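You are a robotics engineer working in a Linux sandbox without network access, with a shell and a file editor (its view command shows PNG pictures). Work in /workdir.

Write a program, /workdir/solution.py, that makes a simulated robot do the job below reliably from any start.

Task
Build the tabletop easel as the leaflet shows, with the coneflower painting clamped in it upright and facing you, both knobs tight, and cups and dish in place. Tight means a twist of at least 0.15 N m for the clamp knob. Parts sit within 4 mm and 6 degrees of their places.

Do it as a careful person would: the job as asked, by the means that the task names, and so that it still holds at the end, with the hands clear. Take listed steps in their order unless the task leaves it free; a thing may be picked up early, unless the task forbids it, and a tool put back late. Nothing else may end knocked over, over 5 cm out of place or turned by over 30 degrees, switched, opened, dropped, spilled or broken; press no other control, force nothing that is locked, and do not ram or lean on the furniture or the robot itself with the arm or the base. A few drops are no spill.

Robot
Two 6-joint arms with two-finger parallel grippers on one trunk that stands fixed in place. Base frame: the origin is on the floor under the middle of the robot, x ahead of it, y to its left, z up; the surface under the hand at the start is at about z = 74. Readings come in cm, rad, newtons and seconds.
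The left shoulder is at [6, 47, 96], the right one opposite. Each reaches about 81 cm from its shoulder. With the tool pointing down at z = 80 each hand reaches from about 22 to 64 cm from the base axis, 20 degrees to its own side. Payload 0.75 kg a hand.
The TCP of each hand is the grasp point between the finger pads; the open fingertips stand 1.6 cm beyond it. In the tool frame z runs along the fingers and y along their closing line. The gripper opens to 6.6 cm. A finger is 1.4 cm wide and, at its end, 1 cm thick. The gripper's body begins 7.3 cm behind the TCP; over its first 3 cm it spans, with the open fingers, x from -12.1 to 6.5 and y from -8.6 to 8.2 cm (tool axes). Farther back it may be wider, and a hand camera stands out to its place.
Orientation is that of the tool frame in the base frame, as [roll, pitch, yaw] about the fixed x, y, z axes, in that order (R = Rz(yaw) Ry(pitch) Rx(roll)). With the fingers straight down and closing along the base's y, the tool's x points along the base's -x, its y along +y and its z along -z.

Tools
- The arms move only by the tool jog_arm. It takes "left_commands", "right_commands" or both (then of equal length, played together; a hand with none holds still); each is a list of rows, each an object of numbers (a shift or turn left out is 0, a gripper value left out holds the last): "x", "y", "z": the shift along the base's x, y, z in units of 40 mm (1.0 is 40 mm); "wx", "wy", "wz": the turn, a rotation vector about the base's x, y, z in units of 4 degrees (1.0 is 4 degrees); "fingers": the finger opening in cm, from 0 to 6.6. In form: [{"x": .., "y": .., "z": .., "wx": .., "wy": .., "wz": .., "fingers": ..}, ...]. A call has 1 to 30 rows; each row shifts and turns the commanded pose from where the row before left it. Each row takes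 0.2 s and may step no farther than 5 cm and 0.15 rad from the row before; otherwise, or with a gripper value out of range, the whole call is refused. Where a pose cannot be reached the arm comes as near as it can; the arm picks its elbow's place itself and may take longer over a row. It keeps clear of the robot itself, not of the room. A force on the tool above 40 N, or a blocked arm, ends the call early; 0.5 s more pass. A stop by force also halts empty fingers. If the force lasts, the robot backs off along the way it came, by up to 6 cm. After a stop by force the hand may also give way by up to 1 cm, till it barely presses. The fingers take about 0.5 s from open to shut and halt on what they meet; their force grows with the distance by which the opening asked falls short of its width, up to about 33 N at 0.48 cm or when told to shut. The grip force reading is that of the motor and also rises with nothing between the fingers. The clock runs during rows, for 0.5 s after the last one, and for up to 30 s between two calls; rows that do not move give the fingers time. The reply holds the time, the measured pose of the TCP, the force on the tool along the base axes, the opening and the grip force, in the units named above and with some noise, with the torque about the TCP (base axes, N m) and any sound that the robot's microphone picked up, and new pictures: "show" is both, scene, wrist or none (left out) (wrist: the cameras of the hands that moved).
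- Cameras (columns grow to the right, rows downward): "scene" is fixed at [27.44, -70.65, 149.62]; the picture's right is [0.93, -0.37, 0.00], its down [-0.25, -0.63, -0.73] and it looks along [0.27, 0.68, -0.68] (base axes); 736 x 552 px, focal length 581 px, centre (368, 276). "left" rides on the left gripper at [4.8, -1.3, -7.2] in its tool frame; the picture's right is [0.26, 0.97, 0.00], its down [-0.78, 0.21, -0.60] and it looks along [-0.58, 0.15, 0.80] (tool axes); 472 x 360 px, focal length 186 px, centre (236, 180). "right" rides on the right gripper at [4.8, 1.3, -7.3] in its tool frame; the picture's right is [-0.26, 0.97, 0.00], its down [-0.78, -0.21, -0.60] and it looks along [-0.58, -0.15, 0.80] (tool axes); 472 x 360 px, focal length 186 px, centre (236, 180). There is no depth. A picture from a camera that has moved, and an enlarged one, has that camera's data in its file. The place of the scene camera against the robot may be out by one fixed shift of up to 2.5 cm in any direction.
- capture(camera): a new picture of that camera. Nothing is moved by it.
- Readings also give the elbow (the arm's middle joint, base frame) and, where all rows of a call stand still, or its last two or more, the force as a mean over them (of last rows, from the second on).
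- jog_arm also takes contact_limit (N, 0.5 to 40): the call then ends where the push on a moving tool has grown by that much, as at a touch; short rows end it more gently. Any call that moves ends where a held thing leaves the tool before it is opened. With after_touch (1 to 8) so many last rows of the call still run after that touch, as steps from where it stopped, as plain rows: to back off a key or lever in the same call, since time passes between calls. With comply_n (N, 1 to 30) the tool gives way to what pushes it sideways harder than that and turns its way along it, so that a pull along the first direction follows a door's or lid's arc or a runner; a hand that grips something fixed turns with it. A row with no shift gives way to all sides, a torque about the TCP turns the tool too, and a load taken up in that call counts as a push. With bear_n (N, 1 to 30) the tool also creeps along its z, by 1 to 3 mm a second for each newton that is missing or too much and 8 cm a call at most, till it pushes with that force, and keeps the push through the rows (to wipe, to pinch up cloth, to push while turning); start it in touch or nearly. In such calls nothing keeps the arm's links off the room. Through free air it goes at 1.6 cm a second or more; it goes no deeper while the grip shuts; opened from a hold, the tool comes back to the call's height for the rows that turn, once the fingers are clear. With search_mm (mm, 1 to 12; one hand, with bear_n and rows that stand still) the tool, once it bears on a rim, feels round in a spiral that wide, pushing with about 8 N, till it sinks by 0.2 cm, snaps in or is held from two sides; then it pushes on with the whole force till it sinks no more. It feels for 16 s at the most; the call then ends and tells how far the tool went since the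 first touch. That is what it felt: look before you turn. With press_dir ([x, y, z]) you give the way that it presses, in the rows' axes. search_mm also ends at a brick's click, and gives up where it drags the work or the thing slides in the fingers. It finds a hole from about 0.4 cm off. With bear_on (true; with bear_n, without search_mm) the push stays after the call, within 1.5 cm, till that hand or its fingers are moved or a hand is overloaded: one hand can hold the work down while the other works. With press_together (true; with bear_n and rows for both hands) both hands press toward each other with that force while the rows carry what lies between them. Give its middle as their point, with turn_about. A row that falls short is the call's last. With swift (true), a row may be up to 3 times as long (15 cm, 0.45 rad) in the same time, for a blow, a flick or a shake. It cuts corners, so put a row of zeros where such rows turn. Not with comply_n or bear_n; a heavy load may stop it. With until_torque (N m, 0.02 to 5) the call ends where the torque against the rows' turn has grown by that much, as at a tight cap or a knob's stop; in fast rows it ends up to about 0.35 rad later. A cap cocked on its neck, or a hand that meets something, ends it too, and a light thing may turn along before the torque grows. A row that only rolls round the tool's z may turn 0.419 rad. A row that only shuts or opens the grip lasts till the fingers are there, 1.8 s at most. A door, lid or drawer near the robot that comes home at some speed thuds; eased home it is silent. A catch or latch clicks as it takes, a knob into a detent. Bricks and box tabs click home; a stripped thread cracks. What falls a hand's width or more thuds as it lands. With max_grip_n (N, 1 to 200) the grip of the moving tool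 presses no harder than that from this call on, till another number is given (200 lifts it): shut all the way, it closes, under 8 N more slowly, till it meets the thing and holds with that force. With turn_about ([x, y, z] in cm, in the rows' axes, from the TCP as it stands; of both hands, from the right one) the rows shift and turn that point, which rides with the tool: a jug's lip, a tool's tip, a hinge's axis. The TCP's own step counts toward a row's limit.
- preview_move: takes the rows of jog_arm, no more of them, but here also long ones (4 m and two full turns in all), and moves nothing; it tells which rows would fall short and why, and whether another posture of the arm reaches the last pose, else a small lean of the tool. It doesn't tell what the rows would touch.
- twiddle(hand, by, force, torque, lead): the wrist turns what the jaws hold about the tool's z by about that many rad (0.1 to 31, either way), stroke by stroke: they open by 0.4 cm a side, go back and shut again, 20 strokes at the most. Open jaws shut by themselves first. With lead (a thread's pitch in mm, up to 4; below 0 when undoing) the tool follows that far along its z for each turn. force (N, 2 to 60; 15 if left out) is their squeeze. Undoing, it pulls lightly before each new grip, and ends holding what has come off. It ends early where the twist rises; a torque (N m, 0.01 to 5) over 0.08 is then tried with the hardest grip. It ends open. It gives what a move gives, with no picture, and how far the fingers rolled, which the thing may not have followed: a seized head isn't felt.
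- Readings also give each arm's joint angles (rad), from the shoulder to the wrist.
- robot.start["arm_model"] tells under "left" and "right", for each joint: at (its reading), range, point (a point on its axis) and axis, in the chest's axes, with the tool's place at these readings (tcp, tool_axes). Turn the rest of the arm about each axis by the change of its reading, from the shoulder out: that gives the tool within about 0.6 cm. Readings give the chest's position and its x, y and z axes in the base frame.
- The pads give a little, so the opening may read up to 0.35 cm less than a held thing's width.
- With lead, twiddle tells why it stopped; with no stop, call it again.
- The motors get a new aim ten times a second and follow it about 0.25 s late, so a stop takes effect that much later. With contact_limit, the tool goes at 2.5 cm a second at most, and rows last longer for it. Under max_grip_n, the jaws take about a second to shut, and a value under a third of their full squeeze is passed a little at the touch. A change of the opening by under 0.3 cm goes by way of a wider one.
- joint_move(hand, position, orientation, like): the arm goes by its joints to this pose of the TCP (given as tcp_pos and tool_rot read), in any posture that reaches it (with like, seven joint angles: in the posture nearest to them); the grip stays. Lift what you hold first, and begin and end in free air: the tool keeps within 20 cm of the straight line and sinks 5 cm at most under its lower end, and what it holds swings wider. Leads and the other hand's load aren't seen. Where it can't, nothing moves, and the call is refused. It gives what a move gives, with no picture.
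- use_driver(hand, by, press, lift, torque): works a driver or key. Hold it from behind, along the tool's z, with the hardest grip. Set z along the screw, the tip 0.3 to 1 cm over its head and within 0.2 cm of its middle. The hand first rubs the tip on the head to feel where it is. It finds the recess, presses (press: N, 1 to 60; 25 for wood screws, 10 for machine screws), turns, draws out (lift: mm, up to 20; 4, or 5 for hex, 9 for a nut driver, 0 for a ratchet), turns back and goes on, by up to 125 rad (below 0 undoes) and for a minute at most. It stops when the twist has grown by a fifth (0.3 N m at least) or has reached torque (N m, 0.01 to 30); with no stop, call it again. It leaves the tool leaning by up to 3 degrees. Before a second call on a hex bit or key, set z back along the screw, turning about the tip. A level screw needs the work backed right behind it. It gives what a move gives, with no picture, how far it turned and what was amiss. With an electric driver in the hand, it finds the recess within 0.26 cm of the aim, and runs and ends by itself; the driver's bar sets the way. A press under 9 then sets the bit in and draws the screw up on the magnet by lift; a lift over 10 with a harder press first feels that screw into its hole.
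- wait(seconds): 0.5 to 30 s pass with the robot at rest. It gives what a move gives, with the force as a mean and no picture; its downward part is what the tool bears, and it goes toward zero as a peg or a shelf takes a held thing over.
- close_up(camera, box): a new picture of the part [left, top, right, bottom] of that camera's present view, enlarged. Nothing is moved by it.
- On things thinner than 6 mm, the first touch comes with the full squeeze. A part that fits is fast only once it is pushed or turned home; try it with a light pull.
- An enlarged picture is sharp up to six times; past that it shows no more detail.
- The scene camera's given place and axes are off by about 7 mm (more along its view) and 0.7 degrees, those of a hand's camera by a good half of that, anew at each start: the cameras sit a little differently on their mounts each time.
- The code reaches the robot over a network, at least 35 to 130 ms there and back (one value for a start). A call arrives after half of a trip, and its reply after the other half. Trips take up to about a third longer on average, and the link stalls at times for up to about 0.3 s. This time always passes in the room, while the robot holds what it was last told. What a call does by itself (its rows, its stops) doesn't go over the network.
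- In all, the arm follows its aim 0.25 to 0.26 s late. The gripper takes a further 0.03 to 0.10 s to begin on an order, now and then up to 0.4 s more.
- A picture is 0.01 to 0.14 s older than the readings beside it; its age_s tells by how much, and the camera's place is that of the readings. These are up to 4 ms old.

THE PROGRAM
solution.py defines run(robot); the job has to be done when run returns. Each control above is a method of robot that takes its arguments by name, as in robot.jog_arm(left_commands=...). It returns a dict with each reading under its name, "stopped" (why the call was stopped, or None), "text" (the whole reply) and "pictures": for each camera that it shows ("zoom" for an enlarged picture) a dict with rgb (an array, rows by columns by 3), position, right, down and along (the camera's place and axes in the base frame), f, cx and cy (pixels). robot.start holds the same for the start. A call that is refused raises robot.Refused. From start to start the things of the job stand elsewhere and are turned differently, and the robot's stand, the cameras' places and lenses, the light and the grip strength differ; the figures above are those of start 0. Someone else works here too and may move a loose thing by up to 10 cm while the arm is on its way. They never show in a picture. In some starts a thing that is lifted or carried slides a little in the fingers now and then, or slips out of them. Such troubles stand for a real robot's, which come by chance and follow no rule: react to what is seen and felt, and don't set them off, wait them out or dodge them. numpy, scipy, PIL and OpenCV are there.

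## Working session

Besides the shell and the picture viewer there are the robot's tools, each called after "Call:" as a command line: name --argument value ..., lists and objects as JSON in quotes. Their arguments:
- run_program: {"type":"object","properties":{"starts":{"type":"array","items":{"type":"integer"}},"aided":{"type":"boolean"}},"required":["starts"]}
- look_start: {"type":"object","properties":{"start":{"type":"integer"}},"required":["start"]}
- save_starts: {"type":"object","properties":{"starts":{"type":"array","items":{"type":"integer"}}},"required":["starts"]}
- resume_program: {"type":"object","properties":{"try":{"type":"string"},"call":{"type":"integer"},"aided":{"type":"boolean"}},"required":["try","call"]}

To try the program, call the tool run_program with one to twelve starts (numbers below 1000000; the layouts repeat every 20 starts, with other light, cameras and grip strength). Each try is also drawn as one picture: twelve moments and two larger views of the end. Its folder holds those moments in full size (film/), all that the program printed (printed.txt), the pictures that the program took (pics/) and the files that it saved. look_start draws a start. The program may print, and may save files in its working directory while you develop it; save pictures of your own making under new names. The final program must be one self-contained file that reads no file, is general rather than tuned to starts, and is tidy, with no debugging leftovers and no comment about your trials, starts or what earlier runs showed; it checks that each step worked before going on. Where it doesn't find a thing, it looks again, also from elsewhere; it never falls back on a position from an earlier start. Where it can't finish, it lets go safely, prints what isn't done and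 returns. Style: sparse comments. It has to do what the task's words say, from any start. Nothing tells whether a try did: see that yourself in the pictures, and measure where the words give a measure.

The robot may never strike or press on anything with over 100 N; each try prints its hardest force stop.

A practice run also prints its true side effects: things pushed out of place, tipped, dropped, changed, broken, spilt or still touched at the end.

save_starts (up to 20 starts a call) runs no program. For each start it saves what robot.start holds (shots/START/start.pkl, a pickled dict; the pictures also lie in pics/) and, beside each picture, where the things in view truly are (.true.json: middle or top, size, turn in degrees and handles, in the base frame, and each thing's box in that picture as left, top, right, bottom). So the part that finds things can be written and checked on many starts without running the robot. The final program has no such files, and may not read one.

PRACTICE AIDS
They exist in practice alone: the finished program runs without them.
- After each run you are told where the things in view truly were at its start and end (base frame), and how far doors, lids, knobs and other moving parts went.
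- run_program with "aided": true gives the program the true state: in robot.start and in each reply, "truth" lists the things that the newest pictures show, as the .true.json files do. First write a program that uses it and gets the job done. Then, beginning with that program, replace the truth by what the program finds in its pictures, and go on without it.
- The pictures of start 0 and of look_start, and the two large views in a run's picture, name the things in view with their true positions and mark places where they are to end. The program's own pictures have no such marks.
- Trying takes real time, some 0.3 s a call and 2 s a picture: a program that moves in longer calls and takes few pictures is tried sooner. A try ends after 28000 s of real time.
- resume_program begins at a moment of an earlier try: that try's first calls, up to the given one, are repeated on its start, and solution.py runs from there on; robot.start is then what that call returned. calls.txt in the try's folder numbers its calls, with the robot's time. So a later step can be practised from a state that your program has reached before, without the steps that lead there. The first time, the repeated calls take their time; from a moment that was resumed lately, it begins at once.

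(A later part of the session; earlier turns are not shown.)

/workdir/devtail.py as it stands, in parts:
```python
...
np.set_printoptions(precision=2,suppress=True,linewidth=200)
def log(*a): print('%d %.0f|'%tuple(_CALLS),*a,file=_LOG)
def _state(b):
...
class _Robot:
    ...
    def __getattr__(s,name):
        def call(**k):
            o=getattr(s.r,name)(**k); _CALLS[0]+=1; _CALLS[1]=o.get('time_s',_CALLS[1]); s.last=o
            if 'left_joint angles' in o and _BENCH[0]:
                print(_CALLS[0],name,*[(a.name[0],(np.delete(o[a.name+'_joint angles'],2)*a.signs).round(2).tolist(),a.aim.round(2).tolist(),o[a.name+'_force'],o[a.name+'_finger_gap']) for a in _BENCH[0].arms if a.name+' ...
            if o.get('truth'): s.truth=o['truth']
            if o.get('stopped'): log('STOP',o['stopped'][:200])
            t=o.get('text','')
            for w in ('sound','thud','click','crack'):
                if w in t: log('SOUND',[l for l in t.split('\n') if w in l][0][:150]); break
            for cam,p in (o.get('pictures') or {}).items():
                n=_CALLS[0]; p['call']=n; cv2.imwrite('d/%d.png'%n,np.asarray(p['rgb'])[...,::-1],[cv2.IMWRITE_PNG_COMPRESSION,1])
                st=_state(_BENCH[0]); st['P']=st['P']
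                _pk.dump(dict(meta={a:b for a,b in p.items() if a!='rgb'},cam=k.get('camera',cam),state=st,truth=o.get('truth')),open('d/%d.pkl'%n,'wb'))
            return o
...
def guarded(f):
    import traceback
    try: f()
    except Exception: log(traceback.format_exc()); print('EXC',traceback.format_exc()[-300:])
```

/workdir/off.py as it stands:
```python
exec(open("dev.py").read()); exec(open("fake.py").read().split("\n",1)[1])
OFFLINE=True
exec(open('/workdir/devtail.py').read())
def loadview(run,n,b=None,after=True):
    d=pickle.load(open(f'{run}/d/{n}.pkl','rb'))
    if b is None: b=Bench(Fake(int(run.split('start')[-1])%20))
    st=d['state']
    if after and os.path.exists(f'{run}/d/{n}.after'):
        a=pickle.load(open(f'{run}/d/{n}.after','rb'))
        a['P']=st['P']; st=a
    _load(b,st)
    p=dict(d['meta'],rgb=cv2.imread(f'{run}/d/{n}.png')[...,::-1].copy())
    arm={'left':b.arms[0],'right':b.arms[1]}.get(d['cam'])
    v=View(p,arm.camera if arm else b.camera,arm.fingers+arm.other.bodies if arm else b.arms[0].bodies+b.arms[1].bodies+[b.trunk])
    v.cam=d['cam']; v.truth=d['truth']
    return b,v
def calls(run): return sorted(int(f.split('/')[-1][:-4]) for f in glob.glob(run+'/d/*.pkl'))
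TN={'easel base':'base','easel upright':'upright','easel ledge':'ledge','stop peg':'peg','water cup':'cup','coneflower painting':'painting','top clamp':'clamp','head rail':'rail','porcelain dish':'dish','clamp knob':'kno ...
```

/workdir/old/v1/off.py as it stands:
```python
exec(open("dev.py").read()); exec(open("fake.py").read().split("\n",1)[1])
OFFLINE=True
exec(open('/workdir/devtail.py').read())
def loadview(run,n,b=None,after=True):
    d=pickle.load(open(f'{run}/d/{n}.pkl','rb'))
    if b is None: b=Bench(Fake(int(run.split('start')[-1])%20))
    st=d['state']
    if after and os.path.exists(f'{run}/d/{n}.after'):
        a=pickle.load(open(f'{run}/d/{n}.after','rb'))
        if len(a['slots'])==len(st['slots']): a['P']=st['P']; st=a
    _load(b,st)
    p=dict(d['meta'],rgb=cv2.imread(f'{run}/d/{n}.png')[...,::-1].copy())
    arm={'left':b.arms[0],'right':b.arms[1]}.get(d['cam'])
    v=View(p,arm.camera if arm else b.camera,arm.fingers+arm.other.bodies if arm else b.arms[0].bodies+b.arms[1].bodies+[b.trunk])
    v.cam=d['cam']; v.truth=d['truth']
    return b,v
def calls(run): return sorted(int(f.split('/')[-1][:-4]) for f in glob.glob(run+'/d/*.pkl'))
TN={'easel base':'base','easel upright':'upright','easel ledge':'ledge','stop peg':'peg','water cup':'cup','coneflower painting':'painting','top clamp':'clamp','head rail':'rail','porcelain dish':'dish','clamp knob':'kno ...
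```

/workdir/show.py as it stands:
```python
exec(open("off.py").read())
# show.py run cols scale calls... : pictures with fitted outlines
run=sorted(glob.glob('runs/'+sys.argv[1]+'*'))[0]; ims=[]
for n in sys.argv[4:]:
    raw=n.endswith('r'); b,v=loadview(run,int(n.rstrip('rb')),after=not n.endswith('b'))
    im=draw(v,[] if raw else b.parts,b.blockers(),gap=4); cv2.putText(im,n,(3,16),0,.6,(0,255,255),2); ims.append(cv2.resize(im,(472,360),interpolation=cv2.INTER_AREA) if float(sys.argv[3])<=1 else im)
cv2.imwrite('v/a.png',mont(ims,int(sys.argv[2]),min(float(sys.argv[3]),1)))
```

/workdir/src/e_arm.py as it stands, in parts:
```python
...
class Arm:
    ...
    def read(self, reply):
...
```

```bash
cd /workdir; cat src/f_bench.py src/b_parts.py
```

```text
# ---------------------------------------------------------------- the bench and looking at it

class Part(Body):
    def __init__(self, name):
        super().__init__(name, SHAPES[name])
        self.found = self.placed = self.level = False
        self.side = 0

    @property
    def held(self):
        return isinstance(self.parent, Hand)

    @property
    def corners(self):
        return apply(self.T, self.shape.corners)


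class Bench:
    def __init__(self, robot):
        self.robot, self.belief = robot, Belief()
        self.trunk = Body('trunk', TRUNK)
        self.arms = [Arm(robot, self.belief, side, self.trunk) for side in SIDES]
        for arm, other in zip(self.arms, self.arms[::-1]):
            arm.pair, arm.other = self.arms, other
        self.camera = Body('scene camera', local=stated_pose(robot.start['pictures']['scene']), parent=self.trunk)
        self.belief.forget(self.trunk, spread((2.5, 2.5, 0.5), (0.2, 0.2, 1.2)))
        self.belief.forget(self.camera, spread(1.5, 0.8))
        self.board = Body('board', SHAPES['board'], shift(47, 0, BOARD_Z))
        self.rests = Body('rests', SHAPES['rests'], parent=self.board)
        self.leaflet = Body('leaflet', SHAPES['leaflet'], shift(23, 35, TABLE_Z - BOARD_Z) @ turn(Y, 27), self.board)
        self.table, room = Body('table', TABLE, parent=self.board), Body('room', ROOM, parent=self.board)
        self.fixed = [self.board, self.rests, self.leaflet, self.table, room, self.trunk]
        self.kit = [Part(name) for name in KIT]
        self.base = self.kit[0]
        for body in [self.leaflet] + self.kit:
            self.belief.forget(body, spread(0, 0))

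    @property
    def parts(self):
        return [p for p in self.kit if p.found]

    def blockers(self):
        return self.fixed[:3] + self.parts

    def obstacles(self, arm, without=()):
        return self.fixed + arm.other.bodies + [p for p in self.parts if p is not arm.held and p not in without]

    def travel(self, arm, q, fingers=None):
        for _ in range(4):
            arm.follow(arm.route(q, self.obstacles(arm)), fingers=fingers)
            if np.abs(arm.q - q).max() < 0.08:
                return
        raise Mishap('the %s arm did not get to its place' % arm.name)

    def park(self, arm):
        """Draws the arm back to where it is least in the scene camera's way."""
        if arm.home is None:
            homes = np.array([(yaw * arm.side, *fold) for yaw in (0, 0.3, 0.7, 1.2, 1.6)
                              for fold in ((-1.0, 2.15, 0, 1.3, 0), (-1.1, 2.5, 0, 0.5, 0), (-0.6, 0.9, 0, 0.6, 0))])
            points = apply(self.board.T, box(np.arange(-20, 25, 4), np.arange(-46, 50, 4), (1, 20)))
            covered = [hidden(self.camera.T[:3, 3], points, arm.bodies_at(q)).mean() for q in homes]
            cost = covered + 0.0003 * np.arange(len(homes)) + (arm.room(homes, OPEN, self.fixed) < 2.9)
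            arm.home = homes[np.argmin(cost)]
        if norm(arm.q - arm.home) > 0.2:
            self.travel(arm, arm.home)

    def screens(self, arm=None):
        return arm.fingers + arm.other.bodies if arm else self.arms[0].bodies + self.arms[1].bodies + [self.trunk]

    def pixels(self, arm, points):
        """Where the points lie in the whole picture of a hand's camera or the scene's, as shares of its size."""
        whole, camera = self.robot.start['pictures'][arm.name if arm else 'scene'], arm.camera if arm else self.camera
        local = apply(inv(camera.T), points)
        return whole['f'] * local[:, :2] / np.maximum(local[:, 2:], 0.1) / whole['rgb'].shape[1::-1] + 0.5

    def shows(self, arm, points, without=()):
        """The share of the points that a hand's camera or the scene's can see."""
        eye = (arm.camera if arm else self.camera).T[:3, 3]
        covered = hidden(eye, points, self.screens(arm) + [b for b in self.blockers() if b not in without])
        return np.mean(~covered & np.all(np.abs(self.pixels(arm, points) - 0.5) < 0.48, 1))

    def snap(self, arm=None, points=None, most=5.5):
        """A view from a hand's camera or else the scene's, enlarged round the points if there are any."""
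        if points is None:
            return self.crop(arm)
        uv = np.clip(self.pixels(arm, points), 0, 1)
        return self.crop(arm, (uv.min(0) + uv.max(0)) / 2, max(np.ptp(uv, axis=0).max() * 1.15, 1 / most))

    def crop(self, arm, middle=None, share=1.0):
        name = arm.name if arm else 'scene'
        if share < 0.85:
            corner, size = np.clip(middle - share / 2, 0, 1 - share), self.robot.start['pictures'][name]['rgb'].shape[1::-1]
            reply = self.robot.close_up(camera=name, box=[int(v) for v in np.r_[corner * size, (corner + share) * size]])
        else:
            reply = self.robot.capture(camera=name)
        return View(reply['pictures']['zoom' if share < 0.85 else name], arm.camera if arm else self.camera, self.screens(arm))

    def tiles(self):
        """Enlarged scene views that cover the table."""
        uv = self.pixels(None, apply(self.board.T, box(np.arange(-20, 29, 4), np.arange(-48, 53, 4), (-1, 3))))
        uv, views = uv[np.all((uv > 0) & (uv < 1), 1)], []
        middles = box(*[np.linspace(0.2, 0.8, 13)] * 2, (0,))[:, :2]
        while len(uv):
            inside = np.abs(uv - middles[:, None]).max(2) < 0.2001
            best = np.argmax(inside.sum(1) * inside[:, np.argmax(norm(uv - uv.mean(0), axis=1))])
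            views.append(self.crop(None, middles[best], 0.43))
            uv = uv[~inside[best]]
        return views

    def fit(self, views, bodies, least=0.45):
        return fit(self.belief, views, bodies, self.blockers(), least)[0] >= least

    def borne_out(self, views, part):
        """How well the views bear out the part's pose; None if they hardly show it."""
        match = matches(views, part, self.blockers())
        return match.mean() if len(match) > 20 else None

    def orient(self, view, without=()):
        """Places a view's camera by all that lies still in it."""
        return self.fit([view], [self.board, self.rests] + [p for p in self.parts if p not in without and not p.held], 0.35)

    def unsettle(self, part, cm):
        """Allows for the part having stirred by about that much."""
        half, middle = np.ptp(part.shape.corners, axis=0) / 2, part.T @ pose(part.shape.centre)
        if part.held:
            self.belief.loosen(part, spread((cm, 0.1 * cm, cm), (3 * cm, 12 * cm, 2 * cm)), part.parent.T @ pose(PAD))
        elif part.level:
            self.belief.loosen(part, spread((cm, cm, 0.003), (0.01, 0.01, cm / part.shape.radius / DEG)), pose(part.centre))
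        else:
            self.belief.loosen(part, spread(0.7 * cm, cm / np.sqrt(half @ half - half ** 2) / DEG), middle)

    def vantage(self, arm, points, distance, way=-Z, leeway_degrees=35):
        """Joint angles from which a hand's camera sees the points from about that distance along that way."""
        points = np.reshape(points, (-1, 3))
        sights = unit(unit(way) + RANDOM.normal(size=(700, 3)) * leeway_degrees * DEG / 2)
        ranges = distance * RANDOM.uniform(0.85, 1.25, 700)
        R = rot(sights * RANDOM.uniform(-np.pi, np.pi, (700, 1))) @ swing(unit((0, -0.3, 1)), sights)
        cameras = pose(points.mean(0) - sights * ranges[:, None], R)
        bodies = self.obstacles(arm)
        cost, q = arm.reach((cameras @ inv(arm.camera.local))[:, None], OPEN, bodies, 2.0)
        cost += 0.25 * norm((q[:, 0] - arm.q) * PACE, axis=1) + (between(sights, way) / leeway_degrees) ** 2
        best = [i for i in np.argsort(np.nan_to_num(cost, nan=np.inf))[:25] if np.isfinite(cost[i])]
        if not best:
            raise Mishap('the %s hand has no place to look from' % arm.name)
        return q[min(best, key=lambda i: cost[i] + 4 * hidden(cameras[i, :3, 3], points, bodies).mean()), 0]

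    def find_board(self):
        view = self.snap()
        outlines = [Outline(view, body, [self.board], 8) for body in (self.board, self.rests)]
        shifts = box(np.arange(-14, 14.1, 0.7), np.arange(-20, 20.1, 0.7), (0,))
        score = sum(weight * view.edge_score(view.project(apply(o.body.T, o.body.shape.P[o.index]) + shifts[:, None]),
                                             o.normal, 2).mean(1) for o, weight in zip(outlines, (1, 0.3)))
        self.board.local = pose(shifts[np.argmax(score)]) @ self.board.local
        if not self.orient(view):
            raise Mishap('the board was not found')
        self.belief.loosen(self.leaflet, spread((3, 4, 0.05), (0.1, 0.7, 4)), pose(self.leaflet.T[:3, 3]))
        found = any(self.fit([view], [self.leaflet], 0.55) for _ in range(4))
        self.leaflet.local = shift(-1.5 if found else -4) @ self.leaflet.local
        self.belief.forget(self.leaflet, spread(0, 0))

    def ground(self):
        return Ground([self.board, self.rests, self.table] + [p for p in self.parts if p is self.base and p.placed])

    def adopt(self, part, poses, views):
        """Fits the part from each of these poses, then turned over and laid level, and keeps what is borne out best."""
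        before, results = self.belief.save(), [(0, 0, None, 0, None)]

        def weigh(T, favour, level=False):
            part.local, part.parent, part.found, part.level = T, None, True, level
            self.belief.forget(part, spread(0.04, 0.3))
            self.unsettle(part, 0.25)
            self.fit(views, [part], 0.3)
            match = matches(views, part, self.blockers())
            log('   ',part.name,'%.2f'%favour,len(match),'%.2f %.0f'%(np.sum(match)/(len(match)+1e-9),np.sum(match-.45)),part.T[2,:3].round(2),part.centre.round(1)) #DEV
            if len(match) > 12:
                results.append((favour * np.sum(match - 0.45), match.mean(), part.T, favour, self.belief.save()))
            self.belief.restore(before)

        for T, favour in poses:
            weigh(T, favour)
        _, share, T, favour, _ = max(results, key=first)
        for flip in FLIPS.get(part.name, ()) if share > 0.45 else ():
            weigh(T @ flip, favour * (0.8 if (T @ flip)[2, :3] @ UPS[part.name][0] < -0.5 else 1))
        for _, share, T, favour, _ in sorted(results, key=first)[-2:]:
            level = self.ground().level(part.name, T) if share > 0.45 else None
            if level is not None:
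                weigh(level, 1.25 * favour, True)
        _, share, _, _, best = max(results, key=first)
        if share > 0.58:
            self.belief.restore(best)
        return share > 0.58

    def seek(self, parts, views, near=None):
        """Looks for these parts in the views."""
        search = Search(views, self.board, self.leaflet, self.ground(), [p for p in self.parts if p is not self.base or not p.placed])
        for part in parts:
            for _ in range(2):
                poses, scores = search.candidates(part.name, near, 14)
                if self.adopt(part, [(T, s) for T, s in zip(poses, scores) if s > max(0.65 * scores[0], 0.12)], views):
                    search.known.append(part)
                    sight = unit(part.centre - views[0].camera.T[:3, 3])
                    self.belief.loosen(part, spread((0, 0, 0.05 if part.level else 0.35), 0), pose(part.centre, swing(Z, sight)))
                    break

    def survey(self):
        """Checks that the loose parts lie where they were thought to, and finds those that don't."""
        for arm in self.arms:
            self.park(arm)
        views = self.tiles()
        for view in views:
            self.orient(view)
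        for part in self.parts:
            if not part.held and part.parent is None:
                self.unsettle(part, 0.1)
                self.fit(views, [part], 0.55)
                part.found = (self.borne_out(views, part) or 1) > 0.55
        for part in self.kit:
            if not part.found and self.guesses(part):
                self.adopt(part, [(T, 1) for T in self.guesses(part)], views)
        self.seek([p for p in self.kit if not p.found], views)

    def guesses(self, part):
        return []

    def hunt(self):
        """Looks for the missing parts again, from new places."""
        self.survey()
        for arm in self.arms:
            for place in RANDOM.permutation(box((-10, 2, 15), (3, 24, 44), (0,)))[:, :2]:
                if len(self.parts) < len(self.kit) and not arm.held:
                    with contextlib.suppress(Mishap):
                        self.scan(arm, [place], 26)
            self.park(arm)

    def scan(self, arm, places, distance=34):
        """Looks at these places on the board with a hand's camera, for the parts that are still missing too."""
        for x, y in places:
            self.travel(arm, self.vantage(arm, apply(self.board.T, (x, y * arm.side, 0)), distance), OPEN)
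            view = self.snap(arm)
            if self.orient(view) and len(self.parts) < len(self.kit):
                self.seek([p for p in self.kit if not p.found], [view])

    def gauge_camera(self, arm):
        """Finds how the hand's camera sits, from the fingers at two openings."""
        for gap in (2.0, OPEN):
            arm.grip(gap)
            arm.send([{}])
            view = self.snap(arm)
            view.screens = arm.tips
            fit(self.belief, [view], arm.tips, [])

    def get_bearings(self):
        for arm in self.arms:
            self.park(arm)
        self.find_board()
        for arm in self.arms:
            arm.home = None
        self.survey()
        for arm in self.arms:
            self.gauge_camera(arm)
            self.scan(arm, ((-8, 8), (14, 10), (12, 32), (-8, 30)))
            self.park(arm)
        if len(self.parts) < len(self.kit):
            self.hunt()


# ---------------------------------------------------------------- the kit and the gripper
# Each part has x towards the easel's back, y to its left and z up, as it sits in the finished easel.

TABLE_Z, BOARD_Z = 74.0, 75.1
PLATE, SPAN, LEAN = 1.75, 5.5, 12.0
SOCKET, SHAFT, SHOULDER, STUD, PEG_HOLE = 3.65, 23.3, 23.55, 25.4, 6.5
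FRAME = shift(2.19, 0, 2.24) @ turn(Y, LEAN)
SIDES = (1, -1)


def socket_block(y):
    top = apply(FRAME, box((-1.49, 1.49), (y - 1.785, y + 1.785), (SOCKET,)))
    return np.vstack([top, top - np.outer(top[:, 2] - PLATE, FRAME[:3, 2] / FRAME[2, 2])])


def bar(xs, zs, half=8.8):
    return box(xs, (-half, half), zs)


def slots():
    return [box((-0.77, 0.77), (s * SPAN - 1.07, s * SPAN + 1.07), (0, 1.6)) for s in SIDES]


RESTS = ([box((-9.5, -2.5), (y - 0.39, y + 0.39), (0, 1.4)) for y in (28.72, 36.72)]
         + [box((x - 0.39, x + 0.39), (13.4, 21.4), (0, 0.8)) for x in (-10, 5)]
         + [box((-3.9, -1.72), (y - 0.39, y + 0.39), (0, 1.2)) for y in (-16, -31)]
         + [box((11.7, 13.5), (s * 3.5 - 0.9, s * 3.5 + 0.9), (0, 2.2)) for s in SIDES])
SHAPES = {
    'board': Shape([box((-16.5, 16.5), (-42, 42), (TABLE_Z - BOARD_Z, 0))], step=0.4, blur=0.2),
    'rests': Shape(RESTS, [lathe([(0.33, 0.5), (0.33, 2.2)], 12.6, s * 3.5) for s in SIDES], blur=0.05),
    'leaflet': Shape([box((0, 0.3), (-21, 21), (0, 29.7))], step=0.5, blur=0.2),
    'base': Shape([box((-9.65, 9.65), (-10.5, 10.5), (0, PLATE))] + [socket_block(s * SPAN) for s in SIDES],
                  [apply(FRAME @ shift(y=s * SPAN), bar((-0.72, 0.72), (0, SOCKET), 1.02)) for s in SIDES]
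                  + [lathe([(2.19, PLATE - 0.7), (2.19, PLATE)], -6.365, s * 7.21) for s in SIDES]
                  + [bar((-8.65, -4.08), (PLATE - 0.7, PLATE), 3.39)]),
    'upright': Shape([np.vstack([bar((-0.69, 0.69), (0, SHAFT), 0.99), bar((-0.48, 0.48), (SHOULDER,), 0.78)]),
                      lathe([(0.285, SHOULDER), (0.285, STUD)], sides=12)],
                     [apply(shift(z=PEG_HOLE) @ turn(Y, 90), lathe([(0.33, -0.7), (0.33, 0.7)], sides=16))], step=0.1),
    'peg': Shape([lathe([(0.62, 0), (0.7, 0.08), (0.7, 1.42), (0.62, 1.5)]),
                  lathe([(0.17, -2), (0.285, -1.82), (0.285, 0)], sides=16)], step=0.06),
    'ledge': Shape([bar((-3.6, 1.5), (0, 1.6)), bar((-3.6, -3.15), (1.6, 2.28)), bar((-1.9, -1.45), (1.6, 2.28))], slots()),
    'painting': Shape([bar((-0.2, 0.2), (0, 11), 8)]),
    'clamp': Shape([bar((-1.9, 1.5), (0, 1.6)), bar((-1.9, -1.45), (-0.7, 0))], slots()),
    'rail': Shape([bar((-1.2, 1.2), (0, 1.2), 7.5)], [lathe([(0.39, 0), (0.39, 1.2)], 0, s * SPAN, 16) for s in SIDES]),
    'knob': Shape([lathe([(1.25, 0.42), (1.34, 0.52), (1.34, 1.5), (1.25, 1.6)]), lathe([(0.75, 0), (0.75, 0.42)])],
                  [lathe([(0.32, 0), (0.32, 1.6)], sides=16)], step=0.1, blur=0.04),
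    'cup': Shape([lathe([(1.9, 0), (2.1, 0.2), (2.1, 3.6)])], [lathe([(1.95, 0.3), (1.95, 3.6)])], blur=0.05),
    'dish': Shape([np.vstack([prism(octagon(2.2, 3.3, 0.3), (0.15, 1.72)), prism(octagon(2.05, 3.15, 0.25), (0,))])],
                  [box((-1.9, 1.9), (-3, 3), (0.3, 1.72))], blur=0.08),
}


def tip_shape(side):
    """The edges of a finger that the hand's own camera sees."""
    wedge = np.vstack([box((-0.21, 0.815), (0.02, 0.08), (1.56,)), box((-2.51, 2.07), (0.636, 3.13), (-5,))])
    window = np.vstack([box((0.173,), (0.188, 0.932), (-0.265,)), box((-1.5, 1.136), (0.633, 3.133), (-5,))])

    def telling(P):
        inner = side * P[:, 1] < 0.04 + 0.094 * (1.56 - P[:, 2])
        near = P[:, 0] > 0.77 + 0.191 * (1.56 - P[:, 2])
        return (P[:, 2] > np.where(P[:, 0] < 0.17, -4.6, np.where(inner, -3.2, -2))) & (inner | near)

    return Shape([wedge * (1, side, 1)], [window * (1, side, 1)], step=0.08, keep=telling)


def finger_section(back):
    return box((-max(0.7, 0.25 + 0.36 * back), 0.7 + 0.22 * back + 0.9 * (back > 6)),
               (0.08 * min(back, 6.5) * (back > 2), np.clip(0.1 + 0.47 * back, 1, 3.2)), (1.6 - back,))


def gripper_shape(side):
    return Shape([box((-2.3, 2.3), (-7, 7), (-10, -7.5)), box((-2, 2), (-8.3, 8.3), (-10.3, -9)),
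                  box((-3.1, 3.1), (-3.9, 3.9), (-17, -7.8)), box((-12.1, -3), (-2.3, 2.3), (-14, -7.6)),
                  box((3, 6.5), (-2.7 * side, 0.1 * side), (-10, -7.4)), box((-2.7, 2.7), (-2.7, 2.7), (-23, -17))], step=None)


PAD = np.array((0, 0, 1.0))
CUTS = (0, 0.9, 1.9, 2.9, 4, 5.6, 7.2)
TIPS = {s: tip_shape(s) for s in SIDES}
FINGERS = {s: Shape([np.vstack([finger_section(a), finger_section(b)]) * (1, s, 1) for a, b in zip(CUTS, CUTS[1:])], step=None)
           for s in SIDES}
FINGER_BALLS = np.array([(*corner, 0) for back in CUTS for corner in finger_section(back)]
                        + [(*finger_section(b).mean(0), 0.2 * b) for b in (1.1, 2, 3.2, 4.7, 6.4)])
WRIST_BALLS = np.array([(0, 0, -20, 4.6)])
FOREARM_BALLS = np.array([(x, 0, 0, 4.8) for x in range(2, 30, 5)])
UPPER_ARM = Shape([box((-3, 7), (-4, 4), (0, 33))], step=None)
FOREARM = Shape([box((-3, 17), (-4.3, 4.3), (-3, 3)), box((17, 32), (-3.4, 3.4), (-2.8, 2.8))], step=None)
MOUNTS = {1: nudge(np.array((4.8, -1.3, -7.33, -0.5445, -0.4177, 1.2643))),
          -1: nudge(np.array((4.8, 1.3, -7.33, -0.4497, -0.5806, 1.759)))}
TRUNK = Shape([box((-30, 18), (-62, 62), (0, 84.5)), box((-30, -4), (-32, 32), (84, 160))], step=None)
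TABLE = Shape([box((-20.7, 46), (-70, 70), (-9, TABLE_Z - BOARD_Z))], step=None)
ROOM = Shape([box((-60, 46), (72, 90), (-9, 90)), box((26, 46), (-70, 70), (44, 90))], step=None)
```

```bash
cd /workdir; sed -n 255,325p src/g_handling.py; cat lg2.sh; cat ed.py
```

```text
        """The holds that there are to begin with, and for each arm their costs and joint angles."""
        arm, holds = self.holder(part), all_holds(part.name)
        if arm:
            return Holds(part.name, inv(part.local)[None], [arm.width], [0]), {arm: (np.zeros((1, 1)), arm.q[None, None])}
        picks = {arm: self.approaches(arm, part, holds, T, more) for arm in self.arms}
        if min(cost.min() for cost, _ in picks.values()) == np.inf and part.name != 'painting':
            holds = all_holds(part.name, 5).askew(part.T if T is None else T, [arm.shoulder.T[:3, 3] for arm in self.arms])
            picks = {arm: self.approaches(arm, part, holds, T, more) for arm in self.arms}
        return holds, picks

    def push_tracks(self, part, way, length, ground):
        """Kinds of track on which the fingertips push a part that far along the ground, with their opening."""
        across, corners = np.cross(Z, way), part.corners
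        along, gap = (corners - part.centre) @ way, np.clip(np.ptp(corners @ across) / 2 - 2, 0, 3)

        def tracks(R, ends, height, lead):
            tips = box((-0.7, 0.7), (0,), (1.6,)) @ R.swapaxes(1, 2)
            toes = lead * np.outer((tips @ way).max(1), way) + np.outer(tips[..., 2].min(1), Z)
            T = pose(ends * (1, 1, 0) + height * Z - toes[:, None] - (1 - lead) * R[:, None, :, 2] * (1.6, 1.6, 0), R[:, None])
            return np.concatenate([T[:, :1] @ shift(z=-6), T, T[:, 1:] @ shift(z=-5)], 1)

        ends = part.centre + np.outer(along.min() + np.array((-1, length)), way)
        floor = ground.height(np.linspace(*(ends - 0.8 * way), 12)[:, None] + np.outer((-1, 0, 1), across) * (gap / 2 + 1.3)).max()
        if floor + 0.1 < corners[along < along.min() + 0.5, 2].mean():
            R = np.concatenate([facing(leaning(way, np.arange(-45, 46, 15)), s * across) for s in SIDES])
            yield tracks(R, ends, floor + 0.12, 1), gap
        if part.name == 'dish' and part.T[2, 2] > 0.8:
            outs = [unit((part.centre - arm.shoulder.T[:3, 3]) * (1, 1, 0)) for arm in self.arms]
            R = np.concatenate([facing(leaning(out, np.arange(30, 56, 5)), np.cross(Z, out)) for out in outs])
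            yield tracks(R, part.centre + np.outer((0, length + 1), way), part.centre[2] + 0.15, 0), 0

    def pushes(self, part):
        """Options for pushing a part to where it can be picked up, or nearer to that: cost, arm, track, opening, angles, pose."""
        ground, balls, scenery = self.ground(), part.shape.balls(), self.scenery(part)
        flat, loose = part.name == 'painting', [p for p in self.parts if p is not part and not p.placed and p is not self.base]
        havens = apply(self.board.T, [(6, 39, 0), (-19, 52, -1.1)] if flat else [(0, 24, 0), (0, -24, 0)])
        axes = [unit(a * (1, 1, 0)) for a in part.T[:3, :3].T if abs(a[2]) < 0.5]

        def away(T):
            return norm((apply(T, part.shape.centre) - havens) * (1, 1, 30 * flat), axis=1).min()

        def room(T, bodies):
            return clearance(apply(T, balls[:, :3]), balls[:, 3], bodies)

        for way in [s * axis for axis in ((self.board.T @ SPINS[:12:3])[:, :3, 0] if part.name in ROUND + ('dish',) else axes)
                    for s in SIDES]:
            bumps, steady = 0, False
            for length in np.arange(1, 20 if flat else 8, 1.2):
                T = pose(length * way) @ part.T
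                level = ground.level(part.name, T)
                T = T if level is None else level
                if any(room(T, [body]) < min(least, room(part.T, [body]) - 0.1)
                       for body, least in ((self.rests, 0.3), (self.base, 0.3), (self.board, -0.1))):
                    break
                bumps += room(T, loose) < 0.2
                wanted, steady = steady and level is not None or not flat, level is not None
                options = [(*arm.reach(tracks, gap, scenery, 0.05), arm, tracks, gap) for arm in self.arms
                           for tracks, gap in self.push_tracks(part, way, length, ground) if wanted]
                if any(np.isfinite(option[0]).any() for option in options):
                    worth = min(self.ease(part, T), 30 + away(T) if away(T) < away(part.T) - 1 else np.inf)
                    for cost, q, arm, tracks, gap in options:
                        cost += 2 * (1 + tracks[:, 0, 2, 2]) + worth + 0.15 * length + bumps + 3 * (level is None)
                        yield cost.min(), arm, tracks[cost.argmin()], gap, q[cost.argmin(), 0], T

    def plan(self, part, place, aside=False):
        """The cheapest way to go on: the first arm, its hold and joint angles, and a handover, a spot or None."""
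        holds, (firsts, picks) = all_holds(part.name), self.beginnings(part)
        starts = {arm: cost.min(1) for arm, (cost, _) in picks.items()}
        ends = {arm: self.deliveries(arm, part, firsts, place)[0].min(1) for arm in starts}
        options = [(np.inf if aside else np.min(starts[arm] + ends[arm]), arm, np.argmin(starts[arm] + ends[arm]), None)
                   for arm in starts]
#!/bin/bash
# lg2.sh RUNDIR from to [pattern]: condensed log between call numbers
awk -v a=${2:-0} -v b=${3:-99999} '$1+0>=a && $1+0<=b' /workdir/runs/$1/log.txt | grep -v '|   fit .*[0-9] *[0-9.]*s$\|CHECKPOINT\||     [a-z]* [0-9]\|^  \|^Trace\|^$\|^During' | grep "${4:-.}" | sed 's/  */ /g; s/np.float64//g' | cut -c1-${W:-140}
def sub(f,a,b,n=1):
    f='/workdir/src/'+[x for x in __import__('os').listdir('/workdir/src') if x.startswith(f)][0]
    s=open(f).read(); assert s.count(a)>=1,(f,a); open(f,'w').write(s.replace(a,b) if n==0 else s.replace(a,b,n))
def cut(f,a,z,b):
    """replace from a up to (not incl.) z"""
    f='/workdir/src/'+[x for x in __import__('os').listdir('/workdir/src') if x.startswith(f)][0]
    s=open(f).read(); i=s.index(a); j=len(s) if z is None else s.index(z,i+1); open(f,'w').write(s[:i]+b+s[j:])
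```

```bash
cd /workdir; grep -n "^def \|^class \|^    def \|^[A-Z_]* = " src/a_geom.py src/c_vision.py src/d_find.py | cut -c1-170
```

```text
src/a_geom.py:14:EYE = np.eye(4)
src/a_geom.py:15:DEG = np.pi / 180
src/a_geom.py:16:RANDOM = np.random.default_rng(0)
src/a_geom.py:20:class Mishap(Exception):
src/a_geom.py:26:def first(row):
src/a_geom.py:30:def unit(v):
src/a_geom.py:34:def skew(v):
src/a_geom.py:38:def rot(vec):
src/a_geom.py:44:def rotvec(R):
src/a_geom.py:48:def pose(p=(0, 0, 0), R=np.eye(3)):
src/a_geom.py:54:def shift(x=0.0, y=0.0, z=0.0):
src/a_geom.py:58:def turn(axis, degrees, about=np.zeros(3)):
src/a_geom.py:63:def facing(z, y):
src/a_geom.py:70:def nudge(six):
src/a_geom.py:74:def offset(T):
src/a_geom.py:78:def apply(T, points):
src/a_geom.py:83:def adjoint(T):
src/a_geom.py:90:def apart(A, B):
src/a_geom.py:96:def between(a, b):
src/a_geom.py:100:def blend(A, B, t):
src/a_geom.py:104:def swing(a, b):
src/a_geom.py:109:def heading(T):
src/a_geom.py:113:def box(xs, ys, zs):
src/a_geom.py:117:def prism(outline, zs):
src/a_geom.py:121:def lathe(profile, x=0.0, y=0.0, sides=24):
src/a_geom.py:127:def octagon(hx, hy, cut):
src/a_geom.py:131:class Convex:
src/a_geom.py:132:    def __init__(self, corners):
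src/a_geom.py:148:    def depth(self, points):
src/a_geom.py:152:    def distance(self, points):
src/a_geom.py:158:    def span(self, eye, rays):
src/a_geom.py:164:    def balls(self):
src/a_geom.py:172:class Shape:
src/a_geom.py:175:    def __init__(self, solids, holes=(), step=0.15, blur=0.02, keep=None):
src/a_geom.py:184:    def trace_edges(self, step, keep):
src/a_geom.py:202:    def balls(self):
src/a_geom.py:205:    def inside(self, points):
src/a_geom.py:211:    def hides(self, eye, points):
src/a_geom.py:232:class Body:
src/a_geom.py:235:    def __init__(self, name, shape=None, local=EYE, parent=None):
src/a_geom.py:239:    def T(self):
src/a_geom.py:243:    def centre(self):
src/a_geom.py:246:    def chain(self):
src/a_geom.py:249:    def basis(self):
src/a_geom.py:253:    def move(self, step):
src/a_geom.py:257:def clearance(centres, radii, bodies, cap=3.0):
src/a_geom.py:277:def hidden(eye, points, bodies):
src/a_geom.py:290:def spread(cm, degrees):
src/a_geom.py:295:class Belief:
src/a_geom.py:298:    def __init__(self):
src/a_geom.py:301:    def forget(self, body, cov, frame=None):
src/a_geom.py:308:    def loosen(self, body, cov, frame=None):
src/a_geom.py:315:    def rates(self, body, other, frame):
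src/a_geom.py:324:    def attach(self, body, parent):
src/a_geom.py:331:    def doubt(self, body, other, frame):
src/a_geom.py:335:    def move(self, step):
src/a_geom.py:340:    def save(self):
src/a_geom.py:343:    def restore(self, saved):
src/c_vision.py:5:SLACK = spread(0.015, 0.1)
src/c_vision.py:8:def stated_pose(picture):
src/c_vision.py:13:class View:
src/c_vision.py:16:    def __init__(self, picture, camera, screens=()):
src/c_vision.py:24:    def freeze(self):
src/c_vision.py:30:    def pixels(self, local):
src/c_vision.py:33:    def project(self, points):
src/c_vision.py:36:    def within(self, uv, margin=2):
src/c_vision.py:39:    def rays(self, uv):
src/c_vision.py:43:    def on_level(self, uv, z):
src/c_vision.py:47:    def sample(self, image, uv):
src/c_vision.py:53:    def crossings(self, uv, normal, reach):
src/c_vision.py:69:    def edge_maps(self, level):
src/c_vision.py:88:    def edge_score(self, uv, normal, level):
src/c_vision.py:96:class Outline:
src/c_vision.py:99:    def __init__(self, view, body, blockers, gap=5, most=260):
src/c_vision.py:116:    def update(self):
src/c_vision.py:126:    def links(self, belief):
src/c_vision.py:130:def fit(belief, views, bodies, blockers, least=0.45):
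src/c_vision.py:133:    def outlines():
src/c_vision.py:159:def fine_step(belief, sets, drift, reach):
src/c_vision.py:188:def matches(views, body, blockers):
src/c_vision.py:199:def coarse_step(belief, sets):
src/d_find.py:6:OAK = (0.13, -0.16, -0.1), (0.05, 0.08, 0.4)
src/d_find.py:7:WHITE = (-0.06, 0.15, 0.15), (0.05, 0.07, 0.3)
src/d_find.py:8:TINTS = {'base': OAK, 'ledge': OAK, 'rail': OAK, 'dish': WHITE, 'painting': WHITE,
src/d_find.py:13:PICTURE = {'petal': box((-0.2,), (-1, 0.5, 2, 3.5), (5.5, 6.5)), 'leaf': box((-0.2,), (-3.4, -4.6), (2.9,)),
src/d_find.py:15:UPS = {'base': [Z], 'upright': [-X, -X, Y], 'painting': [-X], 'ledge': [Z, Z, Z, -Z, X, -X],
src/d_find.py:18:FLIPS = {name: [turn(axis, 180, SHAPES[name].centre) for axis in axes]
src/d_find.py:21:KIT = ['base', 'upright', 'upright', 'painting', 'clamp', 'ledge', 'rail', 'dish', 'cup', 'cup', 'knob', 'knob', 'peg', 'peg']
src/d_find.py:23:AROUND = np.float32(turn(Z, np.arange(0, 360, 60))[:, :3, 0])
src/d_find.py:24:SIGHTS = unit(RANDOM.normal(size=(150, 3)))
src/d_find.py:27:def tints(view):
src/d_find.py:32:def silhouette(view, bodies):
src/d_find.py:43:class Pattern:
src/d_find.py:46:    def __init__(self, name):
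src/d_find.py:61:    def visible(self, eyes):
src/d_find.py:66:PATTERNS = {name: Pattern(name) for name in UPS}
src/d_find.py:69:class Ground:
src/d_find.py:72:    def __init__(self, bodies):
src/d_find.py:78:    def cells(self, points):
src/d_find.py:81:    def height(self, points):
src/d_find.py:85:    def rest(self, pattern, places, R):
src/d_find.py:95:    def level(self, name, T):
src/d_find.py:104:class Search:
src/d_find.py:107:    def __init__(self, views, board, leaflet, ground, known):
src/d_find.py:116:    def score(self, pattern, T, likeness, blur):
src/d_find.py:138:    def candidates(self, name, near=None, radius=0.0):
src/d_find.py:175:def distinct(name, T, scores, most):
```

```bash
cd /workdir; python - <<'E'
s=open('devtail.py').read()
s=s.replace("""        def call(**k):
            o=getattr""","""        def call(**k):
            if _CALLS[1]>LIMIT_ or _time.time()-_T0>WALL_ or _MISH[0]>MISH_: raise _Cap()
            o=getattr""")
s=s.replace("def log(*a): print(","LIMIT_=3600; WALL_=6000; MISH_=8; _T0=_time.time(); _MISH=[0]\nclass _Cap(BaseException): pass\ndef log(*a): _MISH[0]+=a[0]=='MISHAP'; print(")
s=s.replace("    except Exception: log(traceback","    except _Cap: log('CAPPED'); print('CAPPED')\n    except Exception: log(traceback")
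open('devtail.py','w').write(s)
E
W=170 ./lg2.sh 023_start1 640 800 | head -70
```

```text
646 912| sight 5 doubt 0.090 off [-0.04 -0. 0.23] [ 0.01 -0. 0.21] [0.09 0.29 0.22]
647 915| entered to 0.97 [ 0.09 -0.02] [ 24.2 -16.1 -1.2]
648 918| push to -0.42: 0.04 [-0.04 0.01] [ 21.8 -13.7 -0.3]
654 922| REST rail [-0.01 -0.04 -0.01 0.11 -0.13 -0.15]
654 922| SITE 0.9670598819811045 0.37854491076614044
654 922| STEP knob 1
654 922| PLAN knob [('17.6', 'l', 'tuple'), ('17.7', 'l', 'tuple'), ('18.1', 'l', 'tuple')]
654 922| hold left [0. 0. 1.05] z [-0. 0. -1.] y [-0. -1. 0.] q [-0.65 0.68 1.29 0.08 1.15 0.42]
658 959| MISHAP the knob has gone
667 970| SITE 0.9722687231352919 0.35147041845166005
667 970| STEP knob 1
667 970| PLAN knob [('17.9', 'l', 'tuple'), ('18.0', 'l', 'tuple'), ('18.1', 'l', 'tuple')]
667 970| hold left [0. 0. 1.05] z [ 0. 0. -1.] y [-1. 0. 0.] q [-0.65 0.68 1.29 0.07 1.15 0.07]
670 1005| PLAN knob [('17.4', 'l', 'tuple'), ('30.7', 'l', 'Spot'), ('inf', 'l', 'NoneType')]
670 1005| hold left [0. 0. 1.05] z [-0. -0. -1.] y [ 1. -0. 0.] q [-0.65 0.68 1.29 0.07 1.15 0.12]
673 1035| PLAN knob [('17.4', 'l', 'tuple'), ('17.5', 'l', 'tuple'), ('17.6', 'l', 'tuple')]
673 1035| hold left [0. 0. 1.05] z [-0. -0. -1.] y [-0.87 0.5 0. ] q [-0.65 0.68 1.29 0.07 1.15 0.07]
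676 1066| PLAN knob [('17.2', 'l', 'tuple'), ('17.5', 'l', 'tuple'), ('17.5', 'l', 'tuple')]
676 1066| hold left [0. 0. 1.05] z [ 0. 0. -1.] y [-0.5 0.87 0. ] q [-0.65 0.68 1.29 0.07 1.15 0.13]
679 1098| PLAN knob [('17.4', 'l', 'tuple'), ('17.5', 'l', 'tuple'), ('17.8', 'l', 'tuple')]
679 1098| hold left [0. 0. 1.05] z [-0. -0. -1.] y [-0.97 0.26 0. ] q [-0.66 0.66 1.31 0.1 1.13 0.04]
682 1127| PLAN knob [('17.2', 'l', 'tuple'), ('30.6', 'l', 'Spot'), ('inf', 'l', 'NoneType')]
682 1127| hold left [0. 0. 1.05] z [-0. 0. -1.] y [0.87 0.5 0. ] q [-0.63 0.66 1.33 0.03 1.12 0.22]
685 1159| PLAN knob [('17.4', 'l', 'tuple'), ('17.6', 'l', 'tuple'), ('17.7', 'l', 'tuple')]
685 1159| hold left [0. 0. 1.05] z [ 0. 0. -1.] y [ 0.87 -0.5 0. ] q [-0.65 0.68 1.29 0.07 1.15 0.12]
688 1184| PLAN knob [('17.3', 'l', 'tuple'), ('17.5', 'l', 'tuple'), ('17.5', 'l', 'tuple')]
688 1184| hold left [0. 0. 1.05] z [-0. -0. -1.] y [ 0.71 -0.71 0. ] q [-0.64 0.65 1.33 0.07 1.1 0.08]
691 1210| PLAN knob [('17.2', 'l', 'tuple'), ('30.7', 'l', 'Spot'), ('inf', 'l', 'NoneType')]
691 1210| hold left [0. 0. 1.05] z [-0. 0. -1.] y [-0.97 -0.26 0. ] q [-0.65 0.68 1.29 0.07 1.15 0.14]
694 1236| MISHAP the knob could not be taken hold of
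703 1244| SITE 0.971042856144697 0.34734686235952367
703 1244| STEP knob 1
703 1244| PLAN knob [('17.8', 'l', 'tuple'), ('31.1', 'l', 'Spot'), ('inf', 'l', 'NoneType')]
703 1244| hold left [0. 0. 1.05] z [ 0. 0. -1.] y [-0.87 0.5 0. ] q [-0.65 0.68 1.29 0.07 1.15 0.1 ]
706 1277| MISHAP the knob has gone
720 1303| CHECK upright 0.7241732471284147 [-0. 0. -0.16 -0.06 0.23 -0.08]
723 1303| CHECK upright 0.766727603957368 [-0. 0.02 -0.17 -0.09 0.25 0.25]
726 1303| CHECK painting 0.5001270163530902 [ 0.26 0.04 -0.46 -0.16 -0.24 -0.09]
729 1303| CHECK clamp 0.7968210649723796 [-0.02 0.05 0.04 0.08 3.75 0.11]
732 1303| CHECK ledge 0.7004483033346597 [ 0.09 0.07 0.13 0.19 -4.32 0.13]
735 1303| CHECK rail 0.7357649956550981 [-0.01 -0.05 0.05 0.11 -0.2 -0.02]
738 1303| CHECK peg 0.5546179542833131 [ 0.13 0.03 0.05 0.85 -3.54 -11.11]
741 1303| CHECK peg 0.6500699871684866 [ 0.15 -0.04 0.21 -0.63 -6.74 -3.3 ]
741 1303| SITE 0.9694063618361082 0.31394128520187814
741 1303| STEP knob 1
741 1303| PLAN knob [('17.8', 'l', 'tuple'), ('30.9', 'l', 'Spot'), ('inf', 'l', 'NoneType')]
741 1303| hold left [0. 0. 1.05] z [-0. -0. -1.] y [ 0.26 -0.97 0. ] q [-0.65 0.68 1.29 0.07 1.15 -0.19]
745 1340| PLAN knob [('17.5', 'l', 'tuple'), ('17.6', 'l', 'tuple'), ('17.7', 'l', 'tuple')]
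745 1340| hold left [0. 0. 1.05] z [ 0. 0. -1.] y [ 0.87 -0.5 0. ] q [-0.65 0.68 1.29 0.07 1.15 -0.18]
748 1371| PLAN knob [('17.3', 'l', 'tuple'), ('30.7', 'l', 'Spot'), ('inf', 'l', 'NoneType')]
748 1371| hold left [0. 0. 1.05] z [-0. -0. -1.] y [ 0.26 -0.97 0. ] q [-0.65 0.68 1.29 0.08 1.15 -0.15]
751 1402| PLAN knob [('17.6', 'l', 'tuple'), ('17.6', 'l', 'tuple'), ('17.7', 'l', 'tuple')]
751 1402| hold left [0. 0. 1.05] z [-0. 0. -1.] y [0.71 0.71 0. ] q [-0.65 0.68 1.29 0.07 1.15 -0.18]
754 1429| PLAN knob [('17.5', 'l', 'tuple'), ('17.5', 'l', 'tuple'), ('17.6', 'l', 'tuple')]
754 1429| hold left [0. 0. 1.05] z [-0. -0. -1.] y [-0.71 0.71 0. ] q [-0.65 0.68 1.29 0.08 1.15 -0.13]
757 1461| PLAN knob [('17.4', 'l', 'tuple'), ('17.8', 'l', 'tuple'), ('30.6', 'l', 'Spot')]
757 1461| hold left [0. 0. 1.05] z [-0. 0. -1.] y [-0.87 -0.5 0. ] q [-0.66 0.66 1.31 0.1 1.13 -0.21]
760 1491| PLAN knob [('17.5', 'l', 'tuple'), ('30.7', 'l', 'Spot'), ('inf', 'l', 'NoneType')]
760 1491| hold left [0. 0. 1.05] z [ 0. 0. -1.] y [0. 1. 0.] q [-0.65 0.68 1.29 0.07 1.15 -0.2 ]
763 1522| PLAN knob [('17.3', 'l', 'tuple'), ('17.6', 'l', 'tuple'), ('30.7', 'l', 'Spot')]
763 1522| hold left [0. 0. 1.05] z [-0. -0. -1.] y [-0.71 0.71 0. ] q [-0.65 0.68 1.29 0.08 1.15 -0.13]
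766 1547| PLAN knob [('17.5', 'l', 'tuple'), ('30.7', 'l', 'Spot'), ('inf', 'l', 'NoneType')]
766 1547| hold left [0. 0. 1.05] z [ 0. -0. -1.] y [-0.87 -0.5 0. ] q [-0.66 0.66 1.33 0.1 1.11 -0.44]
769 1571| MISHAP the knob could not be taken hold of
778 1579| SITE 0.9661203653693623 0.3434179804050215
778 1579| STEP knob 1
778 1579| PLAN knob [('17.7', 'l', 'tuple'), ('18.0', 'l', 'tuple'), ('18.2', 'l', 'tuple')]
778 1579| hold left [0. 0. 1.05] z [-0. -0. -1.] y [-0.97 0.26 0. ] q [-0.65 0.68 1.29 0.08 1.15 0.08]
781 1609| PLAN knob [('17.4', 'l', 'tuple'), ('17.6', 'l', 'tuple'), ('30.6', 'l', 'Spot')]
781 1609| hold left [0. 0. 1.05] z [-0. -0. -1.] y [ 0.87 -0.5 0. ] q [-0.65 0.66 1.33 0.09 1.11 0.04]
```

```bash
cd /workdir; awk '$1+0>=655 && $1+0<=676' runs/023_start1/log.txt | cut -c1-150 | head -70; python show.py 023_start1 3 1.0 656 657 658 668 669 670
```

```text
657 959|   fit [657] many 0.72 n538 moved 0.00 0.0  0.11s
658 959|   fit [658] knob 0.50 n98 moved 0.07 1.9  0.09s
658 959|     knob 1.00 110 0.49 4 [ 0.03 -0.02  1.  ] [47.3 18.5 75.9]
658 959|   fit [658] knob 0.29 n178 moved 0.00 0.0 REJECT 0.08s
658 959|     knob 0.80 188 0.26 -35 [ 0.03  0.02 -1.  ] [47.3 18.5 75.9]
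658 959|   fit [658] knob 0.57 n100 moved 0.05 2.7  0.07s
658 959|     knob 1.25 109 0.59 15 [ 0. -0.  1.] [47.2 18.5 75.9]
658 959|   fit [658, 657] knob 0.57 n147 moved 0.04 1.2  0.06s
658 959|     knob 0.29 175 0.56 19 [0.01 0.   1.  ] [47.3 18.5 75.9]
658 959|   fit [658, 657] knob 0.54 n147 moved 0.35 12.9  0.08s
658 959|     knob 0.23 181 0.51 11 [0.23 0.09 0.97] [47.3 18.6 76. ]
658 959|   fit [658, 657] knob 0.41 n146 moved 0.14 2.8  0.08s
658 959|     knob 0.21 171 0.31 -24 [0.01 0.41 0.91] [47.2 18.2 76. ]
658 959|   fit [658, 657] knob 0.46 n147 moved 0.31 10.4  0.08s
658 959|     knob 0.20 167 0.40 -8 [-0.35 -0.    0.93] [47.4 18.3 76. ]
658 959|   fit [658, 657] knob 0.31 n241 moved 0.08 3.3  0.09s
658 959|     knob 0.24 296 0.32 -40 [-0.02 -0.05 -1.  ] [47.3 18.4 76. ]
658 959|   fit [658, 657] knob 0.55 n141 moved 0.11 2.2  0.08s
658 959|     knob 0.28 175 0.55 17 [0. 0. 1.] [47.3 18.5 75.9]
658 959|   fit [658, 657] knob 0.57 n144 moved 0.00 0.4  0.08s
658 959|     knob 0.37 175 0.56 19 [0. 0. 1.] [47.3 18.5 75.9]
658 959|   fit [658, 657] knob 0.59 n146 moved 0.07 3.1  0.14s
658 959|     knob 0.30 175 0.56 20 [0.05 0.02 1.  ] [47.3 18.5 75.9]
658 959|   fit [658, 657] knob 0.55 n150 moved 0.49 15.8  0.15s
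658 959|     knob 0.24 179 0.50 9 [0.16 0.14 0.98] [47.4 18.6 76. ]
658 959|   fit [658, 657] knob 0.44 n150 moved 0.27 8.7  0.16s
658 959|     knob 0.23 167 0.41 -6 [ 0.11 -0.35  0.93] [47.4 18.3 76. ]
658 959|   fit [658, 657] knob 0.35 n225 moved 0.05 8.9  0.16s
658 959|     knob 0.24 259 0.31 -36 [ 0.02 -0.17 -0.98] [47.3 18.3 75.9]
658 959|   fit [658, 657] knob 0.54 n144 moved 0.16 3.7  0.14s
658 959|     knob 0.30 174 0.51 10 [0. 0. 1.] [47.3 18.5 75.9]
658 959|   fit [658, 657] knob 0.55 n141 moved 0.01 1.0  0.12s
658 959|     knob 0.38 174 0.56 19 [ 0. -0.  1.] [47.3 18.5 75.9]
658 959| MISHAP the knob has gone
667 970|   fit [662] many 0.86 n786 moved 0.00 0.0  0.08s
667 970|   fit [663] many 0.85 n343 moved 0.00 0.0  0.07s
667 970|   fit [664] many 0.83 n933 moved 0.00 0.0  0.15s
667 970|   fit [665] many 0.86 n273 moved 0.00 0.0  0.07s
667 970|   fit [666] many 0.84 n1400 moved 0.00 0.0  0.20s
667 970|   fit [667] many 0.82 n1027 moved 0.00 0.0  0.17s
667 970|   fit [662, 663, 664, 665, 666, 667] base 0.90 n508 moved 0.00 0.0  0.10s
667 970|   fit [662, 663, 664, 665, 666, 667] dish 0.82 n236 moved 0.00 0.0  0.05s
667 970|   fit [662, 663, 664, 665, 666, 667] cup 0.82 n364 moved 0.02 0.7  0.42s
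667 970|   fit [662, 663, 664, 665, 666, 667] cup 0.80 n159 moved 0.00 0.2  0.08s
667 970|   fit [662, 663, 664, 665, 666, 667] knob 0.00 n0 moved 0.00 0.0 REJECT 0.01s
667 970|   fit [662, 663, 664, 665, 666, 667] knob 0.22 n100 moved 0.00 0.0 REJECT 0.19s
667 970|     knob 1.00 143 0.10 -50 [-0.21  0.    0.98] [ 52.6  -0.5 102.3]
667 970|   fit [662, 663, 664, 665, 666, 667] knob 0.16 n99 moved 0.00 0.0 REJECT 0.11s
667 970|     knob 1.00 153 0.06 -60 [-0.21  0.    0.98] [ 52.7  -0.5 103. ]
667 970|   fit [662, 663, 664, 665, 666, 667] knob 0.19 n54 moved 0.00 0.0 REJECT 0.09s
667 970|     knob 1.00 76 0.14 -24 [-0.21  0.    0.98] [ 52.5 -11.6 102.4]
667 970|   fit [662, 663, 664, 665, 666, 667] knob 0.15 n51 moved 0.00 0.0 REJECT 0.09s
667 970|     knob 1.00 79 0.05 -32 [-0.21  0.    0.98] [ 52.7 -11.6 103. ]
667 970|   fit [662, 663, 664, 665, 666, 667] knob 0.89 n143 moved 0.03 1.7  0.05s
667 970|     knob 0.43 213 0.84 84 [-0.   -0.02  1.  ] [47.3 18.5 75.9]
667 970|   fit [662, 663, 664, 665, 666, 667] knob 0.78 n145 moved 0.40 16.2  0.04s
667 970|     knob 0.35 216 0.69 52 [ 0.24 -0.04  0.97] [47.3 18.6 76.1]
667 970|   fit [662, 663, 664, 665, 666, 667] knob 0.74 n146 moved 0.48 18.0  0.05s
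667 970|     knob 0.29 215 0.79 72 [ 0.17 -0.    0.99] [47.2 18.6 76.1]
667 970|   fit [662, 663, 664, 665, 666, 667] knob 0.40 n202 moved 0.48 26.8  0.10s
667 970|     knob 0.35 313 0.27 -55 [ 0.18 -0.39 -0.9 ] [47.3 18.7 76. ]
667 970|   fit [662, 663, 664, 665, 666, 667] knob 0.88 n153 moved 0.14 0.5  0.11s
667 970|     knob 0.37 217 0.87 92 [-0. -0.  1.] [47.3 18.5 75.9]
667 970|   fit [662, 663, 664, 665, 666, 667] knob 0.88 n148 moved 0.01 1.7  0.07s
667 970|     knob 0.54 215 0.89 94 [ 0. -0.  1.] [47.3 18.5 75.9]
667 970| SITE 0.9722687231352919 0.35147041845166005
667 970| STEP knob 1
667 970| PLAN knob [('17.9', 'l', 'tuple'), ('18.0', 'l', 'tuple'), ('18.1', 'l', 'tuple')]
667 970|    hold left [0.   0.   1.05] z [ 0.  0. -1.] y [-1.  0.  0.] q [-0.65  0.68  1.29  0.07  1.15  0.07]
669 1005|   fit [669] many 0.85 n431 moved 0.00 0.0  0.11sTraceback (most recent call last):
  File "/workdir/show.py", line 5, in <module>
    raw=n.endswith('r'); b,v=loadview(run,int(n.rstrip('rb')),after=not n.endswith('b'))
                             ~~~~~~~~^^^^^^^^^^^^^^^^^^^^^^^^^^^^^^^^^^^^^^^^^^^^^^^^^^^
  File "<string>", line 5, in loadview
FileNotFoundError: [Errno 2] No such file or directory: 'runs/023_start1/d/656.pkl'
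```

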